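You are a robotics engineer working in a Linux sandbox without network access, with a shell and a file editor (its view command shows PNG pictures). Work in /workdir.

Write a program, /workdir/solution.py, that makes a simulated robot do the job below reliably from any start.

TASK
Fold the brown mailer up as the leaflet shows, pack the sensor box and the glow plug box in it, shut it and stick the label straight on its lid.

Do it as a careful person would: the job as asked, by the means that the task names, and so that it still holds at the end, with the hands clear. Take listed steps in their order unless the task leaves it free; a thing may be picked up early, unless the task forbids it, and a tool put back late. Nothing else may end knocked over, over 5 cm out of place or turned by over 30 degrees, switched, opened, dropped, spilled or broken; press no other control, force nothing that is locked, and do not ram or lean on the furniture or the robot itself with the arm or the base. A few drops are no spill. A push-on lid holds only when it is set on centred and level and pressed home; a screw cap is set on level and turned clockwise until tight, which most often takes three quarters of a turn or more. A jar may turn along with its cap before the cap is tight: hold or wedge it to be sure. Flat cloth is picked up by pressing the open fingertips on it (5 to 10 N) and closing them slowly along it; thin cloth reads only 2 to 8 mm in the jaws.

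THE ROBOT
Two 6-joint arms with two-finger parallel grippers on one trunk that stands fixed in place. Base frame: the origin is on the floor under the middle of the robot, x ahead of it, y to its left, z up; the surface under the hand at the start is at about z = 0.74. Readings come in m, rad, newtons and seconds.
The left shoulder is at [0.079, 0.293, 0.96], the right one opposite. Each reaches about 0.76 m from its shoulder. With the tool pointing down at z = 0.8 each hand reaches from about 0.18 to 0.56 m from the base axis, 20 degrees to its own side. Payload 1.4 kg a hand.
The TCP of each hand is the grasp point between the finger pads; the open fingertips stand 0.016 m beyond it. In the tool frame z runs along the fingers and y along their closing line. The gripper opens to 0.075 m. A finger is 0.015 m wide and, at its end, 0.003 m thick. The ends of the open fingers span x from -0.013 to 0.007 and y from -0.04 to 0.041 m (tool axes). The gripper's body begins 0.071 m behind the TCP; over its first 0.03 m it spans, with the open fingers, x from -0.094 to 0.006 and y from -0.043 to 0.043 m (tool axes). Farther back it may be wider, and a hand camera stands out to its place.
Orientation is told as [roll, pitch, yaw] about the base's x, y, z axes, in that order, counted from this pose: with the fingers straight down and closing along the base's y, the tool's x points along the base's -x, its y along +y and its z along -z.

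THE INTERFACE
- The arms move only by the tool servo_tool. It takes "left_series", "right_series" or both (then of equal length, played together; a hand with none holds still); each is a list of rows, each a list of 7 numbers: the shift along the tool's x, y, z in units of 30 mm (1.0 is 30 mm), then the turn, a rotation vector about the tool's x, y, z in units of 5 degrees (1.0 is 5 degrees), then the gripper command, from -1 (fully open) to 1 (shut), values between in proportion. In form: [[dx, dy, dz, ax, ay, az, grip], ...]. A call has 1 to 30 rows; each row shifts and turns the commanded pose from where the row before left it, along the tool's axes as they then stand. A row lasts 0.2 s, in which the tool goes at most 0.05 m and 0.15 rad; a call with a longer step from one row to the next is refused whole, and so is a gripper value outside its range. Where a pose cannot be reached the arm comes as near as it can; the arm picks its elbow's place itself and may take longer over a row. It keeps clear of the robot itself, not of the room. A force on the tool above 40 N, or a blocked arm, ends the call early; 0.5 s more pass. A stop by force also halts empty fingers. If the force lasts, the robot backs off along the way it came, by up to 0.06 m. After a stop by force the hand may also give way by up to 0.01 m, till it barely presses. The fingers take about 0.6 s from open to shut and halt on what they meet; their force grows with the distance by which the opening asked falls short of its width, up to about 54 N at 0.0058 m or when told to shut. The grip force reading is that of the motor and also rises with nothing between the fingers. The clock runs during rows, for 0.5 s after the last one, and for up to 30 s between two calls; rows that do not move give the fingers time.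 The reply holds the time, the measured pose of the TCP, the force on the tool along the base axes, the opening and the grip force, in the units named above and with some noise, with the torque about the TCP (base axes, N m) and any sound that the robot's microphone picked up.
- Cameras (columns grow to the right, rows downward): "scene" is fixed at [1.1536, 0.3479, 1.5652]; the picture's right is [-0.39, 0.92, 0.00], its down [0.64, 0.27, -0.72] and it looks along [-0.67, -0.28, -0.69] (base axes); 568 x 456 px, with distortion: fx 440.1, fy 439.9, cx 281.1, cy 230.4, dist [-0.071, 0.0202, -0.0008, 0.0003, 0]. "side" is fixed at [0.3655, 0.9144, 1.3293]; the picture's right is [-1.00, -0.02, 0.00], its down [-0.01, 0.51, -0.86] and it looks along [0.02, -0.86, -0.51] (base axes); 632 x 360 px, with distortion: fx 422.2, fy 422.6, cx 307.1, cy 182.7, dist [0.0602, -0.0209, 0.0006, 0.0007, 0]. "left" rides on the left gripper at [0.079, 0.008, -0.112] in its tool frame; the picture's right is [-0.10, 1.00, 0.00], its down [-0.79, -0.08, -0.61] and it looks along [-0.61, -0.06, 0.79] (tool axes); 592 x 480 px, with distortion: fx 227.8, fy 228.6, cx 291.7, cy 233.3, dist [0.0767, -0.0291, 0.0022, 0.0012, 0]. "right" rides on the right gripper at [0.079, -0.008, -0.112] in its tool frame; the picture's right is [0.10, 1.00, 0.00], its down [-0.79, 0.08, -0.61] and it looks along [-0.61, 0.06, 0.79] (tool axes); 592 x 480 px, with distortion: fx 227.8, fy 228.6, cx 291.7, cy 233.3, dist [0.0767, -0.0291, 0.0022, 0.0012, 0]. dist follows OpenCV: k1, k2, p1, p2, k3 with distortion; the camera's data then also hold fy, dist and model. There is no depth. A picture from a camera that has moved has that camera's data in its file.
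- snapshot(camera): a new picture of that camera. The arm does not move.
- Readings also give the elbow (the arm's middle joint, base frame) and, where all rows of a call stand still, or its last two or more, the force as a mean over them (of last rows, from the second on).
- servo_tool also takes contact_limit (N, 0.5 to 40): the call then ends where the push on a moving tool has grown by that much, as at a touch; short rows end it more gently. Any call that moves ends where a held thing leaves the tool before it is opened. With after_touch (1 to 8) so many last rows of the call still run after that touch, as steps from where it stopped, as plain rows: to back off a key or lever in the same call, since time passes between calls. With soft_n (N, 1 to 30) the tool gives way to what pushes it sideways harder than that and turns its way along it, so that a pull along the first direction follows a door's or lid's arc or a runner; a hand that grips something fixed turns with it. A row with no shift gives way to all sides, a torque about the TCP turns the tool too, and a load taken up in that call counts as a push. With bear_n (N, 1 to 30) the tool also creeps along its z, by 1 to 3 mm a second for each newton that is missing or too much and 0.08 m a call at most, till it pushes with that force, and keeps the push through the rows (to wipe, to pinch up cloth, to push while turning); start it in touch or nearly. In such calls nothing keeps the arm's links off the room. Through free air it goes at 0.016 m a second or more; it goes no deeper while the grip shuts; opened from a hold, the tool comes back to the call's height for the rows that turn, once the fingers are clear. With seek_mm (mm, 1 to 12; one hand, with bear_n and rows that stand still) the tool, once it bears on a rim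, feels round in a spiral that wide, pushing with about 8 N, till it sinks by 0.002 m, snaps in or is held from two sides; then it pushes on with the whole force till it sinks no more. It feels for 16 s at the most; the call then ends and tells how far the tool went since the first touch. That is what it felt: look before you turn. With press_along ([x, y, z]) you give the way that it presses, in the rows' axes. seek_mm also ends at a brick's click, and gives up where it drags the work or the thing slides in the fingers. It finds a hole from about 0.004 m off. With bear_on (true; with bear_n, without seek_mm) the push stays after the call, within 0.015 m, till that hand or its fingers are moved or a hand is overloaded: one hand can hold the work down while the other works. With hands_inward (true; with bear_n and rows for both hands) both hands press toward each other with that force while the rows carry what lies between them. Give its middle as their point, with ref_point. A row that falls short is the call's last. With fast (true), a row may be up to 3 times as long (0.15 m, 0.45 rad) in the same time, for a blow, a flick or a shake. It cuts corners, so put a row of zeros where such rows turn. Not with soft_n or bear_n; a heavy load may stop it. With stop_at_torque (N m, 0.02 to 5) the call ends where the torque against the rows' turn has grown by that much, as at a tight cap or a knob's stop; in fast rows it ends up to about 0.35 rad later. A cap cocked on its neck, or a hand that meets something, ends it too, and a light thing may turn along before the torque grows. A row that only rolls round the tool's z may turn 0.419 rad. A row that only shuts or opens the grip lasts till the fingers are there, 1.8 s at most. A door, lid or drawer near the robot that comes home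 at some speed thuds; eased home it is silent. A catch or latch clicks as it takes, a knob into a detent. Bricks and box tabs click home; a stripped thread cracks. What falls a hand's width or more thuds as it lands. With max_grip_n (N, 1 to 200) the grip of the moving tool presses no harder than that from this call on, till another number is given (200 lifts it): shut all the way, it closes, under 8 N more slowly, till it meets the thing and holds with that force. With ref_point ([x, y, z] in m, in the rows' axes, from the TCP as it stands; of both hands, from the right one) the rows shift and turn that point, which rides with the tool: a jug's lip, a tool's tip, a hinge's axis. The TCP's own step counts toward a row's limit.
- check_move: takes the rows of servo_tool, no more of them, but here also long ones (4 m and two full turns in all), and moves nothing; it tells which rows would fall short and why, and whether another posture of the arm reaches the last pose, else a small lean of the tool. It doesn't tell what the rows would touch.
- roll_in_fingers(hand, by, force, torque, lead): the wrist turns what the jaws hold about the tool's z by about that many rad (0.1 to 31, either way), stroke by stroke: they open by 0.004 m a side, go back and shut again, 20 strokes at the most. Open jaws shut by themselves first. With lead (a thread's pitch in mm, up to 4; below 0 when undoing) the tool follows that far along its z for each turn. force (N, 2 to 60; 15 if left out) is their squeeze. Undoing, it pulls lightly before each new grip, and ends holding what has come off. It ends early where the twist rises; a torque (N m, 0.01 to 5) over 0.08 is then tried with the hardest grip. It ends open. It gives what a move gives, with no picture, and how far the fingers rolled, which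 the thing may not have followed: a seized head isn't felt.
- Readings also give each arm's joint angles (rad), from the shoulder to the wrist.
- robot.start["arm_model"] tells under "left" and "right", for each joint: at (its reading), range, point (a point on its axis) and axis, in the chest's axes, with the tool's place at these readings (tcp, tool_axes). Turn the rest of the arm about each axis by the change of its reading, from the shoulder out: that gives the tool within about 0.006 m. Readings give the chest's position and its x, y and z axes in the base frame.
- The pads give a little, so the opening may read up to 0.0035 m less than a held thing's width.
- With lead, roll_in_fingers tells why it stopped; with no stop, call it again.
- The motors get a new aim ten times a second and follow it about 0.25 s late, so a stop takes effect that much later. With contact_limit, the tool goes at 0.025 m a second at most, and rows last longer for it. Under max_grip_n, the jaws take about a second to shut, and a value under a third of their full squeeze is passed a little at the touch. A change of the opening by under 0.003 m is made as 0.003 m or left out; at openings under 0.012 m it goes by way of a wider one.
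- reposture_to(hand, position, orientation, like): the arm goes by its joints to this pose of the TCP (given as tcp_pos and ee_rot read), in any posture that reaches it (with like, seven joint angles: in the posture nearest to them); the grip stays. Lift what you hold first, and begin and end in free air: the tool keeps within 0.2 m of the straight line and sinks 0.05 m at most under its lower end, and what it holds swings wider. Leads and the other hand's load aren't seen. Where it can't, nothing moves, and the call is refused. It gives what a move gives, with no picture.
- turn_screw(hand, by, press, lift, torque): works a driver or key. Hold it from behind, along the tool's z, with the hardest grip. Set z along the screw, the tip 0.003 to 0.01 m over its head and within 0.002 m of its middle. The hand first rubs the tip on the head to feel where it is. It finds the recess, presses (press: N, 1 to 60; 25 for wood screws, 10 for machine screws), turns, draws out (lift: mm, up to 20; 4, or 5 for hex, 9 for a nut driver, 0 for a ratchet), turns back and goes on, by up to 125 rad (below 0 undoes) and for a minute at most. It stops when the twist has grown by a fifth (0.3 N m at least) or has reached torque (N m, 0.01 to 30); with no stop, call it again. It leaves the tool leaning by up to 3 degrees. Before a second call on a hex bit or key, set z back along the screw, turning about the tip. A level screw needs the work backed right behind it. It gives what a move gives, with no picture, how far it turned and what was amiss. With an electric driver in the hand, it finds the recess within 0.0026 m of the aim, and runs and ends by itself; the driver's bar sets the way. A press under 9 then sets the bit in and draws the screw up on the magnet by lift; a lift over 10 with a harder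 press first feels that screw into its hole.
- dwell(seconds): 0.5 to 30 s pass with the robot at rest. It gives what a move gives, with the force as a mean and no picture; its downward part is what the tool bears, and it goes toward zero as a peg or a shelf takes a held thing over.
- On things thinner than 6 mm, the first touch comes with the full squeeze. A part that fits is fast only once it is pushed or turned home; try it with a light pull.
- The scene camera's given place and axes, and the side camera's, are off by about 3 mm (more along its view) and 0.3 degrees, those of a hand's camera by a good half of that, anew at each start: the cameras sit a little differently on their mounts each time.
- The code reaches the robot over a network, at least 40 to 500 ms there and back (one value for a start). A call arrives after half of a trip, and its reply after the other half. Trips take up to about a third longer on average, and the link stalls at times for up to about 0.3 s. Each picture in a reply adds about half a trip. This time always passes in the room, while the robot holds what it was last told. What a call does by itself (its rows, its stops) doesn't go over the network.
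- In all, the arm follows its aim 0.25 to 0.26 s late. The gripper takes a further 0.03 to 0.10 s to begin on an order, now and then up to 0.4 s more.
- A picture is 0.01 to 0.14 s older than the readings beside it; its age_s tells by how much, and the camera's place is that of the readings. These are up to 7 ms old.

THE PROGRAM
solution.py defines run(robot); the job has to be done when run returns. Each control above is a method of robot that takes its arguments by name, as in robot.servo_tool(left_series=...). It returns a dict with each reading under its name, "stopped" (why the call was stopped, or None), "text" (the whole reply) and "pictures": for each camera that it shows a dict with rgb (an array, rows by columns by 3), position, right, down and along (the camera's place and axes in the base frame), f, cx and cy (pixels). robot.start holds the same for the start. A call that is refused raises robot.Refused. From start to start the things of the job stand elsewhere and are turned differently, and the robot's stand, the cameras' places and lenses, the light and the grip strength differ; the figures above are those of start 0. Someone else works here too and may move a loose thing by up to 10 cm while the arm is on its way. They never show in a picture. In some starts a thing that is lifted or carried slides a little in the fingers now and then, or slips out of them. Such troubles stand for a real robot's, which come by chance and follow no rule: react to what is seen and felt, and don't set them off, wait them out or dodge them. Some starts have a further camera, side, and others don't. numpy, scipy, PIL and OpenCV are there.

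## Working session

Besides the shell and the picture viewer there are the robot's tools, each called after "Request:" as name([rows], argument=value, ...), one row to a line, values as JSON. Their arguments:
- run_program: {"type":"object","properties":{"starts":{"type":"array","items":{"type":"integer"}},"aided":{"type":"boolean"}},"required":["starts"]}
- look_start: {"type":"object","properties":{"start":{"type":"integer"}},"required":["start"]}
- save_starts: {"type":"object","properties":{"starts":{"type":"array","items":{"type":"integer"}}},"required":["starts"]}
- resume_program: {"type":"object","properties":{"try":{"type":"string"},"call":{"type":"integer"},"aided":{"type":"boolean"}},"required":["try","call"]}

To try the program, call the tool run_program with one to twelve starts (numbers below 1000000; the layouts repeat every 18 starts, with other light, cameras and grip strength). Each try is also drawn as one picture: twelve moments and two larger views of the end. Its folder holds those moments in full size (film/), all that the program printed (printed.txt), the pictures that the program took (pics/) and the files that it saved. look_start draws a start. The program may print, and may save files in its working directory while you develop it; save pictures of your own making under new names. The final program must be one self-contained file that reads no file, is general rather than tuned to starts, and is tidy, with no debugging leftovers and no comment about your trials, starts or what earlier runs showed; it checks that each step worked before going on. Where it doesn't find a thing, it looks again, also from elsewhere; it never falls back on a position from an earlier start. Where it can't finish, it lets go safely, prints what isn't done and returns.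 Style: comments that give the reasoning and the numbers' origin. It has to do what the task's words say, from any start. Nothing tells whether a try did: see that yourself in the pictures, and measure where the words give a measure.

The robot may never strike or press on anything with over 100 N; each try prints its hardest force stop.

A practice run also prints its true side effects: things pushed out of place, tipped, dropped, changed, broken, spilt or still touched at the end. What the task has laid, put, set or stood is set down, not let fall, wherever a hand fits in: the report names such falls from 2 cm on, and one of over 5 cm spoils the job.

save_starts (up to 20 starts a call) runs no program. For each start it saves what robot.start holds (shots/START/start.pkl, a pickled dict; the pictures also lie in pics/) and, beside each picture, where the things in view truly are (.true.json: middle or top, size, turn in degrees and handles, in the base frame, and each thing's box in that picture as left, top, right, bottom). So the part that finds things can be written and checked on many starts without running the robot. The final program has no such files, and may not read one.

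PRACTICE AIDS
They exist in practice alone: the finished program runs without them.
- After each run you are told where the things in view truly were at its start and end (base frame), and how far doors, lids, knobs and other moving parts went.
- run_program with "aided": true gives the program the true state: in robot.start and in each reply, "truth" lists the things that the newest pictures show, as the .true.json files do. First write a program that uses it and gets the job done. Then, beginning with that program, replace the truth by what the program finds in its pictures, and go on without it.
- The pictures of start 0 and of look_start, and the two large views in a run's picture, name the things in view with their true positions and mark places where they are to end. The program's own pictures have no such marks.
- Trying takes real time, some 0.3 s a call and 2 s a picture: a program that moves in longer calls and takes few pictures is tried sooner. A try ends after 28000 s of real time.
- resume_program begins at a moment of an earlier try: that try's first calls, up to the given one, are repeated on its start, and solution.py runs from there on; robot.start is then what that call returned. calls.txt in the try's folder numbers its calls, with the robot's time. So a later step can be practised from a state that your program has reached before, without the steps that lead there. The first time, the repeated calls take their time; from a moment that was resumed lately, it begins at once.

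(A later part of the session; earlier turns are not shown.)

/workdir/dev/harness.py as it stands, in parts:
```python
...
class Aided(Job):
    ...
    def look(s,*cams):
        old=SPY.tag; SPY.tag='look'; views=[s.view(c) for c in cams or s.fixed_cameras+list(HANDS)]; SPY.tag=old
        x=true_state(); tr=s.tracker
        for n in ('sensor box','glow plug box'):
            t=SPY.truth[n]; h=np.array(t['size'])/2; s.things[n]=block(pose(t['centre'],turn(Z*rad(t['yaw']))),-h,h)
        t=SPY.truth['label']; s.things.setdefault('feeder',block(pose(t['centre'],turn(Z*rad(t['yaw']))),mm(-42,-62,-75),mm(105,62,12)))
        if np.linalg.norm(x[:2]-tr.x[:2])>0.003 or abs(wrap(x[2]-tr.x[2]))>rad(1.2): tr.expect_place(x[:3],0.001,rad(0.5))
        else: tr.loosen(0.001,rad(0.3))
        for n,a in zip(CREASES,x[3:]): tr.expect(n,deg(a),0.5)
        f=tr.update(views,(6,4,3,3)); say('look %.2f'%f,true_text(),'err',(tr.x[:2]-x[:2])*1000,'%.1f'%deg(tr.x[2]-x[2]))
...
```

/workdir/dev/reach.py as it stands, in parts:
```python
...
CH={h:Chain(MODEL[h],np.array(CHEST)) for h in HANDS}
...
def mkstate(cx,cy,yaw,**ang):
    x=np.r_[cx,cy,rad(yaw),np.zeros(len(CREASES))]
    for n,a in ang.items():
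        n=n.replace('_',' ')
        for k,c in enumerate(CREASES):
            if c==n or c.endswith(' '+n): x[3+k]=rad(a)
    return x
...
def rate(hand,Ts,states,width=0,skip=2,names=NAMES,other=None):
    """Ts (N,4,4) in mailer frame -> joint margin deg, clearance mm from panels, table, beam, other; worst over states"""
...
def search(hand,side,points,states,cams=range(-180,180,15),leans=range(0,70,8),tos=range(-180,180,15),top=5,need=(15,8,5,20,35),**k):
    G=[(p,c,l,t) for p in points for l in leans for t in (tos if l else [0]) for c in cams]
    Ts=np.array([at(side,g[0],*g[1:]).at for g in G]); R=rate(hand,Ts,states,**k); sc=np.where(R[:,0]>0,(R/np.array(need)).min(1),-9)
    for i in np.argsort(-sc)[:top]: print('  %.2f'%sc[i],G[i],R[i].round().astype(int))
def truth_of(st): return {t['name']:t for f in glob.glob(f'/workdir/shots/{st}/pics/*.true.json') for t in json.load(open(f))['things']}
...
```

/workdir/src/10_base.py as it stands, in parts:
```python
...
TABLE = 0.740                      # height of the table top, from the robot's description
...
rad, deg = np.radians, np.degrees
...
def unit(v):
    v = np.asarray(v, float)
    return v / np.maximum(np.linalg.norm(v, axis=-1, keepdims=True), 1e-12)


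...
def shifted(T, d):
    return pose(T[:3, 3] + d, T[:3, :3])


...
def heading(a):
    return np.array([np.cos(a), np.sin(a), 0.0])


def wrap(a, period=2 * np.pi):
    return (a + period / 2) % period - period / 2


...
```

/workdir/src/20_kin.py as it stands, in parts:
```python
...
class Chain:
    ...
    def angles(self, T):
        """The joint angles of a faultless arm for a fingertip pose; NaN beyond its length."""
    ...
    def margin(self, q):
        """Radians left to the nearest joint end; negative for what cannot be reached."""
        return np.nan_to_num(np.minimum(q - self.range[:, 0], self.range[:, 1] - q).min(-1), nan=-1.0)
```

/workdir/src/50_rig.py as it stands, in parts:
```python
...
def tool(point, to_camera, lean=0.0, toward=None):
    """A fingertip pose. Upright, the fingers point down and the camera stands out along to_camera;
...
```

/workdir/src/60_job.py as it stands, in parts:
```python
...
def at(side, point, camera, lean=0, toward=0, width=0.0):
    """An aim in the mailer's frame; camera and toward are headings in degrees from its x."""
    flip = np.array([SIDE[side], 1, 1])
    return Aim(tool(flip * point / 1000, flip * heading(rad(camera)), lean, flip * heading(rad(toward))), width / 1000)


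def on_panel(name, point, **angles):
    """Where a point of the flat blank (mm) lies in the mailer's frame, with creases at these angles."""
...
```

Request:
resume_program(try="042_start1", call=432, aided=true)

```text
start 1: the program ran to its end; ended at 615 s after 40 calls; force stops 0; side effects: none; picture: runs/043_start1/film.png
truly, at the start (base frame, m): brown mailer middle [0.471, 0.086, 0.741], turned -44.0 degrees; sensor box middle [0.391, 0.435, 0.75], turned 142.0 degrees; brown mailer inside top [0.473, 0.089, 0.743], turned -44.0 degrees; glow plug box middle [0.525, 0.424, 0.749], turned 44.0 degrees; label middle [0.477, -0.326, 0.815], turned -94.0 degrees; brown mailer front wall middle [0.41, 0.024, 0.741], turned to 0.0 degrees (shut 90.0, open 0.0); brown mailer left front ear middle [0.329, 0.103, 0.741], turned to -0.0 degrees (shut 90.0, open 0.0); brown mailer left inner wall middle [0.326, 0.225, 0.741], turned to 0.0 degrees (shut 90.0, open 0.0); brown mailer left wall top middle [0.353, 0.2, 0.741], turned to 0.0 degrees (shut 90.0, open 0.0); brown mailer left outer wall middle [0.379, 0.174, 0.741], turned to -0.0 degrees (shut 90.0, open 0.0); brown mailer left back ear middle [0.448, 0.227, 0.741], turned to 0.0 degrees (shut 90.0, open 0.0); brown mailer right front ear middle [0.493, -0.055, 0.741], turned to -0.0 degrees (shut 90.0, open 0.0); brown mailer left lid wing middle [0.514, 0.285, 0.741], turned to 0.0 degrees (shut 90.0, open 0.0); brown mailer back wall middle [0.531, 0.149, 0.741], turned to -0.0 degrees (shut 90.0, open 0.0); brown mailer right outer wall middle [0.562, -0.002, 0.741], turned to -0.0 degrees (shut 90.0, open 0.0); brown mailer right wall top middle [0.589, -0.027, 0.741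], turned to 0.0 degrees (shut 90.0, open 0.0)
truly, at the end (base frame, m): brown mailer middle [0.466, 0.002, 0.741], turned -77.0 degrees; sensor box middle [0.391, 0.435, 0.75], turned 142.0 degrees; brown mailer inside top [0.47, 0.003, 0.743], turned -77.0 degrees; glow plug box middle [0.537, 0.412, 0.749], turned 46.0 degrees; label middle [0.477, -0.326, 0.815], turned -94.0 degrees; label feeder middle [0.52, -0.329, 0.777], turned -94.0 degrees; brown mailer left lid wing middle [0.509, 0.122, 0.859], turned to 0.1 degrees (shut 90.0, open 0.0); brown mailer left wall top middle [0.446, 0.09, 0.809], turned to 81.3 degrees (shut 90.0, open 0.0); brown mailer left outer wall middle [0.445, 0.093, 0.775], turned to 89.6 degrees (shut 90.0, open 0.0); brown mailer left inner wall middle [0.446, 0.086, 0.777], turned to 98.0 degrees (shut 90.0, open 0.0); brown mailer right wall top middle [0.487, -0.086, 0.809], turned to 82.5 degrees (shut 90.0, open 0.0); brown mailer right outer wall middle [0.488, -0.089, 0.775], turned to 89.6 degrees (shut 90.0, open 0.0); brown mailer right inner wall middle [0.486, -0.082, 0.776], turned to 96.9 degrees (shut 90.0, open 0.0); brown mailer right lid wing middle [0.559, -0.086, 0.859], turned to -1.2 degrees (shut 90.0, open 0.0); brown mailer right back ear middle [0.516, -0.079, 0.774], turned to 89.5 degrees (shut 90.0, open 0.0); brown mailer front wall middle [0.413, -0.011, 0.775], turned to 89.3 degrees (shut 90.0, open 0.0)
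truly, parts that move: brown mailer front wall turns from 90 (shut) to 0 (open) degrees: 0 at the start, 0 to 89.3 on the way, 89.3 at the end; brown mailer left front ear turns from 90 (shut) to 0 (open) degrees: -0 at the start, -11.1 to 147.1 on the way, 89.5 at the end; brown mailer left inner wall turns from 90 (shut) to 0 (open) degrees: 0 at the start, 0 to 104.5 on the way, 98 at the end; brown mailer left wall top turns from 90 (shut) to 0 (open) degrees: 0 at the start, -0.3 to 87.9 on the way, 81.3 at the end; brown mailer left outer wall turns from 90 (shut) to 0 (open) degrees: -0 at the start, -0 to 90.4 on the way, 89.6 at the end; brown mailer left back ear turns from 90 (shut) to 0 (open) degrees: 0 at the start, -12.8 to 143.1 on the way, 89.5 at the end; brown mailer right front ear turns from 90 (shut) to 0 (open) degrees: -0 at the start, -0 to 89.5 on the way, 89.5 at the end; brown mailer left lid wing turns from 90 (shut) to 0 (open) degrees: 0 at the start, 0 to 0.1 on the way, 0.1 at the end
[435 t=571] pinched 46.4  w16.9/8.6 | (464,1,-77) front=88 back=88 lid=-14 tuck=20 LFE=90 LBE=90 LO=90 LT=79 LI=89 RFE=90 RBE=90 RW=-1 RO=90 RT=84 RI=97
[437 t=573] test 3.5  w17.7/8.6
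   [439] !! stopped in row 2 (left hand): the held thing left the tool; the commanded pose is now the measured one
[441 t=578] pinched 6.0  w9.4/8.6 | (465,1,-76) LT=76 LI=104
   [442] !!  heard: click, click
[443 t=579] slid  l off[0.6 -0.8 -1.8] F[ 0.  0. -11.8] w9.6/8.6 | LT=81 LI=100
[446 t=582] test 0.1  w17.4/8.6
[449 t=584] free  w32.2/8.6 | (465,1,-77) front=89 LO=90 LT=80
[450 t=584] look 0.46  err [0.5 0.8] 0.6
[454 t=591] ridge  l off[-1.1 -1.1 0.3] F[ 0.  0. -22.] w35.1/8.6 | LT=81 LI=98
[456 t=593] look 0.59  err [1.3 0.3] 0.7
[466 t=609] ridge  r off[0.3 -5.5 0.6] F[ 0.  0. -22.] w35.4/36.4 | back=89 lid=-15 RT=82
[472 t=615] look 0.87  err [ 0.6 -0.1] 0.3
== ckpt end call 472 t=615
```

```bash
cd /workdir && cat > tmp/s3.py <<'EOF'
import sys; sys.path.insert(0,'/workdir/dev')
from reach import *
ch=CH['left']
for st in range(18):
    T=truth_of(st); o=f'{st:2d}'
    for n in ('glow plug box','sensor box'):
        t=T[n]; c=np.r_[t['centre'][:2],TABLE+0.005]; a=rad(t['yaw']+(90 if t['size'][1]>t['size'][0] else 0)); home=unit((ch.point[0]-c)*[1,1,0]); best=None
        for cross in (0,8,16,24,32):
          for lean in (0,10,20,30,40,50):
            for k in (0,np.pi):
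                u=heading(a+k); v=np.cross(Z,u); w=lean*np.sign(u@home)*u+cross*np.sign(v@home)*v
                P=tool(c,u,np.linalg.norm(w),w if w.any() else None); m=min(ch.margin(ch.angles(P)),ch.margin(ch.angles(shifted(P,0.04*Z))))
                if m>0.15 and best is None: best=(lean,cross)
        o+=f" | {c[0]:.2f} {c[1]:.2f} r={np.linalg.norm((ch.point[0]-c)[:2]):.2f} rel {deg(wrap(a-np.arctan2(home[1],home[0]),np.pi)):4.0f} {best}"
    print(o)
print(T['glow plug box'],T['sensor box'],T['label'],T.get('label feeder'),[k for k in T if 'brown' not in k])
EOF
python3 tmp/s3.py
```

```text
 0 | 0.37 0.36 r=0.31 rel  -69 (0, 0) | 0.58 0.28 r=0.53 rel   68 (0, 0)
 1 | 0.53 0.42 r=0.48 rel   29 (0, 0) | 0.39 0.43 r=0.36 rel  -60 (0, 0)
 2 | 0.50 0.13 r=0.47 rel   66 (0, 0) | 0.39 0.26 r=0.33 rel   53 (0, 0)
 3 | 0.40 0.46 r=0.38 rel   49 (0, 0) | 0.51 0.55 r=0.51 rel  -70 (0, 0)
 4 | 0.44 0.28 r=0.38 rel    9 (0, 0) | 0.34 0.43 r=0.31 rel  -65 (0, 0)
 5 | 0.46 0.29 r=0.39 rel   -6 (0, 0) | 0.43 0.48 r=0.41 rel   68 (0, 0)
 6 | 0.43 0.46 r=0.40 rel    4 (0, 0) | 0.70 0.41 r=0.65 rel  -88 (0, 32)
 7 | 0.27 0.42 r=0.24 rel   82 (0, 0) | 0.45 0.45 r=0.41 rel   42 (0, 0)
 8 | 0.36 0.38 r=0.32 rel  -52 (0, 0) | 0.40 0.23 r=0.35 rel  -77 (0, 0)
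 9 | 0.43 0.29 r=0.37 rel  -13 (0, 0) | 0.36 0.41 r=0.32 rel   66 (0, 0)
10 | 0.35 0.12 r=0.34 rel  -13 (0, 0) | 0.28 0.24 r=0.23 rel   68 (0, 0)
11 | 0.45 0.34 r=0.39 rel   89 (0, 0) | 0.40 0.47 r=0.38 rel  -61 (0, 0)
12 | 0.58 0.42 r=0.53 rel  -50 (20, 0) | 0.49 0.31 r=0.43 rel    3 (0, 0)
13 | 0.39 0.29 r=0.33 rel   -1 (0, 0) | 0.60 0.34 r=0.54 rel   37 (20, 0)
14 | 0.52 0.30 r=0.46 rel  -65 (0, 0) | 0.36 0.34 r=0.30 rel   73 (0, 0)
15 | 0.31 0.39 r=0.27 rel  -83 (0, 0) | 0.58 0.22 r=0.52 rel   18 (10, 0)
16 | 0.42 0.29 r=0.36 rel  -29 (0, 0) | 0.56 0.31 r=0.50 rel   60 (0, 0)
17 | 0.49 0.20 r=0.44 rel   10 (0, 0) | 0.28 0.33 r=0.22 rel  -17 (0, 0)
{'name': 'glow plug box', 'centre': [0.489, 0.203, 0.749], 'size': [0.115, 0.03, 0.019], 'yaw': 177.0, 'tilt': 0, 'foot_top_z': [0.74, 0.759], 'box': [363, 195, 387, 220]} {'name': 'sensor box', 'centre': [0.282, 0.327, 0.75], 'size': [0.075, 0.042, 0.021], 'yaw': -10.0, 'tilt': 0, 'foot_top_z': [0.74, 0.761], 'box': [468, 11, 566, 105]} {'name': 'label', 'centre': [0.315, -0.41, 0.815], 'size': [0.056, 0.08, 0.0], 'yaw': -89.0, 'tilt': 0, 'foot_top_z': [0.815, 0.816]} None ['sensor box', 'glow plug box', 'label']
```

```bash
cd /workdir && sed -i 's/mm(-42,-62,-75),mm(105,62,12)/mm(-62,-42,-75),mm(62,105,12)/' dev/reach.py dev/harness.py && cat > tmp/s3.py <<'EOF'
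import sys; sys.path.insert(0,'/workdir/dev')
from reach import *
box=dict(front=89,back=89,outer=90,top=83,inner=97,ear=90)
P=[(0.40,0.0,-90),(0.43,0.03,-95)]
print('tuck holder (left hand for right wing)')
for cam,lean in ((180,0),(180,25),(180,40),(180,55)):
    a=at('right',(-30,55,195),cam,lean,180)
    print(cam,lean,rate('left',a.at[None],[mkstate(*p,**box) for p in P],names=['floor']).round())
H=at('right',(-30,55,195),180,40,180)
for w in (0,45,90,120,150):
    print('wing',w)
    pt=on_panel('right wing',(124,183,-4),back=89,lid=0,wing=w)
    search('right','right',[pt],[mkstate(*p,right_wing=w,**box) for p in P],leans=range(30,95,8),top=3,need=(25,8,10,35,35),other=H)
EOF
python3 tmp/s3.py | sed 's/(array([^)]*),//'
```

```text
tuck holder (left hand for right wing)
180 0 [[-57. 999. 999. 999. 999.]]
180 25 [[  7. 211. 213. 256. 999.]]
180 40 [[ 20. 206. 209. 276. 999.]]
180 55 [[ 31. 200. 184. 274. 999.]]
wing 0
  1.41  -15, 70, -90) [ 35  12 114 111  76]
  1.39  -30, 70, -90) [ 35  11 117 121  76]
  1.39  0, 70, -90) [ 35  12 113 101  78]
wing 45
  1.40  -15, 54, 0) [ 35  11 125 228 119]
  1.40  -30, 54, 0) [ 35  11 132 208 122]
  1.39  -45, 54, 0) [ 35  12 139 192 127]
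wing 90
  1.92  -105, 46, -15) [ 48  15 142 160 136]
  1.91  -90, 46, -15) [ 48  15 142 150 128]
  1.90  -120, 46, -15) [ 48  16 135 176 136]
wing 120
  1.99  -120, 46, -30) [ 51  16 142 151 117]
  1.88  15, 54, -15) [ 47  17 132 192  81]
  1.88  -120, 46, -15) [ 49  15 135 178 117]
wing 150
  1.77  15, 54, -90) [ 44  15 122 125  62]
  1.75  15, 54, -75) [ 44  17 138 132  69]
  1.74  0, 54, -30) [ 44  15 132 195  61]
```

```bash
cd /workdir && cat > tmp/s3.py <<'EOF'
import sys; sys.path.insert(0,'/workdir/dev')
from reach import *
box=dict(front=89,back=89,outer=90,top=83,inner=97,ear=90)
H=at('right',(-30,55,195),180,55,180)
for P in ([(0.40,0.0,-90)],[(0.40,0.0,-100)]):
  for w in (0,45,90,150):
    print('wing',w)
    pt=on_panel('right wing',(128,183,-6 if w else -12),back=89,lid=0,wing=w)
    search('right','right',[pt],[mkstate(*p,right_wing=w,**box) for p in P],leans=range(30,95,8),tos=range(5-w,90-w,15),top=2,need=(25,6,10,35,35),other=H)
EOF
python3 tmp/s3.py | sed 's/(array([^)]*),//'
```

```text
wing 0
  1.33  -165, 46, 5) [ 33   8 103 272 167]
  1.32  -165, 54, 5) [ 33  10  89 265 168]
wing 45
  1.79  -75, 46, -10) [ 45  11 142 168 163]
  1.78  -90, 46, -10) [ 45  11 142 172 163]
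wing 90
  2.38  -105, 38, -25) [ 60  14 145 153 138]
  2.36  -90, 38, -25) [ 61  14 146 144 132]
wing 150
  2.09  -120, 46, -85) [ 52  13 142 108  75]
  1.94  15, 54, -85) [ 50  18 127 124  68]
wing 0
  1.44  -105, 46, 5) [ 42   9 130 216 168]
  1.43  -90, 46, 5) [ 43   9 141 202 169]
wing 45
  2.03  -135, 38, 5) [ 51  13 127 210 160]
  1.98  -120, 38, 5) [ 49  13 135 209 161]
wing 90
  2.32  -90, 38, -10) [ 58  15 145 145 132]
  2.30  -105, 38, -10) [ 58  15 145 158 138]
wing 150
  1.99  30, 46, -85) [ 50  17 127 138  70]
  1.97  30, 46, -70) [ 49  18 140 142  77]
```

```bash
cd /workdir && ls && wc -l src/*.py dev/*.py && cat src/10_base.py src/20_kin.py
```

```text
dev
pics
runs
shots
solution.py
src
start0
tmp
    85 src/10_base.py
   101 src/20_kin.py
    58 src/25_shape.py
    90 src/30_mailer.py
   308 src/40_vision.py
   257 src/50_rig.py
   426 src/60_job.py
    57 dev/base0.py
   185 dev/bench.py
    11 dev/build.py
    23 dev/e1.py
    27 dev/e2.py
    17 dev/e3.py
    32 dev/e4.py
    26 dev/e5.py
    19 dev/e6.py
     7 dev/e7.py
     9 dev/e8.py
     9 dev/e9.py
    56 dev/fit0.py
   114 dev/harness.py
    36 dev/kin.py
    25 dev/lib.py
    10 dev/mont.py
    38 dev/off.py
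    57 dev/reach.py
    60 dev/search.py
    15 dev/show.py
    15 dev/vis0.py
    18 dev/x8.py
     3 dev/x9.py
  2194 total
import cv2
import numpy as np
from scipy.ndimage import map_coordinates
from scipy.spatial.transform import Rotation

HANDS = ("left", "right")
OTHER = {"left": "right", "right": "left"}
TABLE = 0.740                      # height of the table top, from the robot's description
X, Y, Z = np.eye(3)
DOWN = np.diag([-1.0, 1.0, -1.0])  # tool axes at roll = pitch = yaw = 0
rad, deg = np.radians, np.degrees


class Failed(Exception):
    """A step could not be done; the text says which."""


class Blocked(Failed):
    """No free way was found for an arm."""


# ------------------------------------------------------------------ geometry

def unit(v):
    v = np.asarray(v, float)
    return v / np.maximum(np.linalg.norm(v, axis=-1, keepdims=True), 1e-12)


def turn(w):
    """Rotation matrix of a rotation vector."""
    return cv2.Rodrigues(np.asarray(w, float))[0]


def turn_of(R):
    """Rotation vector of a rotation matrix."""
    return Rotation.from_matrix(R).as_rotvec()


def pose(p=(0, 0, 0), R=None):
    T = np.eye(4)
    T[:3, 3] = p
    if R is not None:
        T[:3, :3] = R
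    return T


def about(point, w):
    """The rigid motion that turns by the rotation vector w about a point."""
    R = turn(w)
    return pose(point - R @ point, R)


def inverse(T):
    return pose(-T[:3, :3].T @ T[:3, 3], T[:3, :3].T)


def apply(T, P):
    return np.asarray(P, float) @ T[:3, :3].T + T[:3, 3]


def shifted(T, d):
    return pose(T[:3, 3] + d, T[:3, :3])


def between(A, B, t):
    """The pose a share t of the way from A to B."""
    R = A[:3, :3] @ turn(t * turn_of(A[:3, :3].T @ B[:3, :3]))
    return pose(A[:3, 3] + t * (B[:3, 3] - A[:3, 3]), R)


def gap(A, B):
    """Distance and angle between two poses."""
    return np.linalg.norm(A[:3, 3] - B[:3, 3]), np.linalg.norm(turn_of(A[:3, :3].T @ B[:3, :3]))


def heading(a):
    return np.array([np.cos(a), np.sin(a), 0.0])


def wrap(a, period=2 * np.pi):
    return (a + period / 2) % period - period / 2


def mm(*v):
    return np.array(v, float) / 1000


# ------------------------------------------------------------------ kinematics

JOINTS = [0, 1, 3, 4, 5, 6]        # the third of the seven listed joints is fixed
TIP = pose([0, 0, 0.016])          # fingertips in the tool frame; all hand poses below are of this point
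LINK_KG = np.array([0, 1.2, 0.8, 0.4, 0.35, 0.8])   # rough masses, only to give the sag its shape

# What separates an arm's readings from where it truly is, with the spread expected of each term:
# joint zero errors, tilt and shift of the arm's foot, sag of joints 2 to 5 per N m of gravity
# load, and the seat of the hand camera (turn, shift).
ARM_SPREAD = np.r_[[0.012, 0.025, 0.03, 0.045, 0.03, 0.03], [0.02, 0.02, 0.001], [0.005] * 3,
                   [0.001, 0.003, 0.015, 0.015], [0.004] * 3, [0.0018] * 3]
NO_ERROR = np.zeros(len(ARM_SPREAD))


class Chain:
    """One arm as a chain of six turning joints, from robot.start["arm_model"].

    Joint angles and poses may come in stacks, so that many can be judged at once.
    """

    def __init__(self, model, chest):
        self.at = np.array(model["at"])[JOINTS]
        self.range = np.array(model["range"])[JOINTS]
        self.point = np.array(model["point"])[JOINTS] + chest
        self.axis = unit(np.array(model["axis"])[JOINTS])
        self.skew = np.cross(np.eye(3), self.axis[:, None])
        axes = Rotation.from_matrix(np.array(model["tool_axes"]).T).as_matrix()
        self.tool = pose(np.array(model["tcp"]) + chest, axes) @ TIP
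        self.rest_load = self.load(self.at)
        # With the upper arm upright and all else level and ahead, the links' lengths can be read off.
        T, points, _ = self.links(rad([0, 0, 90, 0, 90, 0]))
        self.mirror = np.array([1, np.sign(self.axis[0, 2]), 1])
        self.shoulder, self.upper, self.fore = points[1] - points[0], points[2] - points[1], points[3] - points[2]
        self.wrist = points[4, 0] - points[3, 0]
        self.hub = apply(inverse(T), points[3] + self.wrist * X)     # where the last two axes cross

    def links(self, q):
        """Fingertip pose, and a point and the direction of each joint's axis."""
        a = (q - self.at)[..., None, None]
        steps = np.zeros(q.shape + (4, 4))
        steps[..., :3, :3] = np.eye(3) + np.sin(a) * self.skew + (1 - np.cos(a)) * (self.skew @ self.skew)
        steps[..., :3, 3] = self.point - (steps[..., :3, :3] @ self.point[..., None])[..., 0]
        steps[..., 3, 3] = 1
        for i in range(1, 6):
            steps[..., i, :, :] = steps[..., i - 1, :, :] @ steps[..., i, :, :]
        R = steps[..., :3, :3]
        points = (R @ self.point[..., None])[..., 0] + steps[..., :3, 3]
        return steps[..., 5, :, :] @ self.tool, points, (R @ self.axis[..., None])[..., 0]

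    def load(self, q):
        """Gravity's torque on each joint."""
        T, points, axes = self.links(q)
        centres = np.vstack([points[1:], apply(T, [-0.044, 0, -0.135])])
        moment = np.cumsum((LINK_KG[:, None] * centres)[::-1], 0)[::-1]
        lever = moment - np.cumsum(LINK_KG[::-1])[::-1, None] * points
        return 9.8 * (axes[:, 1] * lever[:, 0] - axes[:, 0] * lever[:, 1])

    def offsets(self, q, error):
        sag = np.r_[0, error[12:16], 0] * (self.load(q) - self.rest_load)
        return error[:6] + sag

    def foot(self, error):
        return shifted(about(self.point[0], error[6:9]), error[9:12])

    def tip(self, q, error=None):
        """Fingertip pose at joint readings q: as read, or the true one if the errors are given."""
        if error is None:
            return self.links(q)[0]
        return self.foot(error) @ self.links(q + self.offsets(q, error))[0]

    def jacobian(self, q):
        T, points, axes = self.links(q)
        return np.vstack([np.cross(axes, T[:3, 3] - points).T, axes.T])

    def angles(self, T):
        """The joint angles of a faultless arm for a fingertip pose; NaN beyond its length."""
        hub = (T[..., :3, :3] @ self.hub + T[..., :3, 3] - self.point[0]) * self.mirror
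        x, z = T[..., :3, 0] * self.mirror, T[..., :3, 2] * self.mirror
        out = unit(hub * [1, 1, 0])
        pitch = wrap(np.arctan2(-z[..., 2], (z * out).sum(-1)) - np.pi / 2) + np.pi / 2
        r = (hub * out).sum(-1) - self.shoulder[0] - self.wrist * np.cos(pitch)
        h = hub[..., 2] - self.shoulder[2] + self.wrist * np.sin(pitch)
        a, b, c = np.linalg.norm(self.upper), np.linalg.norm(self.fore), np.hypot(r, h)
        cosine = (a * a + c * c - b * b) / (2 * a * c)
        lift = np.arctan2(r, h) - np.arccos(np.where(np.abs(cosine) < 0.995, cosine, np.nan))
        fore = np.arctan2(a * np.cos(lift) - h, r - a * np.sin(lift)) + np.arctan2(self.fore[2], self.fore[0])
        x0 = -out * np.sin(pitch)[..., None] - Z * np.cos(pitch)[..., None]
        return np.stack([np.arctan2(hub[..., 1], hub[..., 0]), lift, fore - lift + np.pi / 2, pitch - fore,
                         np.arccos((z * np.cross(Z, out)).sum(-1)),
                         np.arctan2((np.cross(x0, x) * z).sum(-1), (x0 * x).sum(-1))], -1)

    def solve(self, T, error):
        """The joint readings at which the fingertips truly have this pose."""
        q = self.angles(inverse(self.foot(error)) @ T)
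        return q - self.offsets(q - error[:6], error)

    def margin(self, q):
        """Radians left to the nearest joint end; negative for what cannot be reached."""
        return np.nan_to_num(np.minimum(q - self.range[:, 0], self.range[:, 1] - q).min(-1), nan=-1.0)
```

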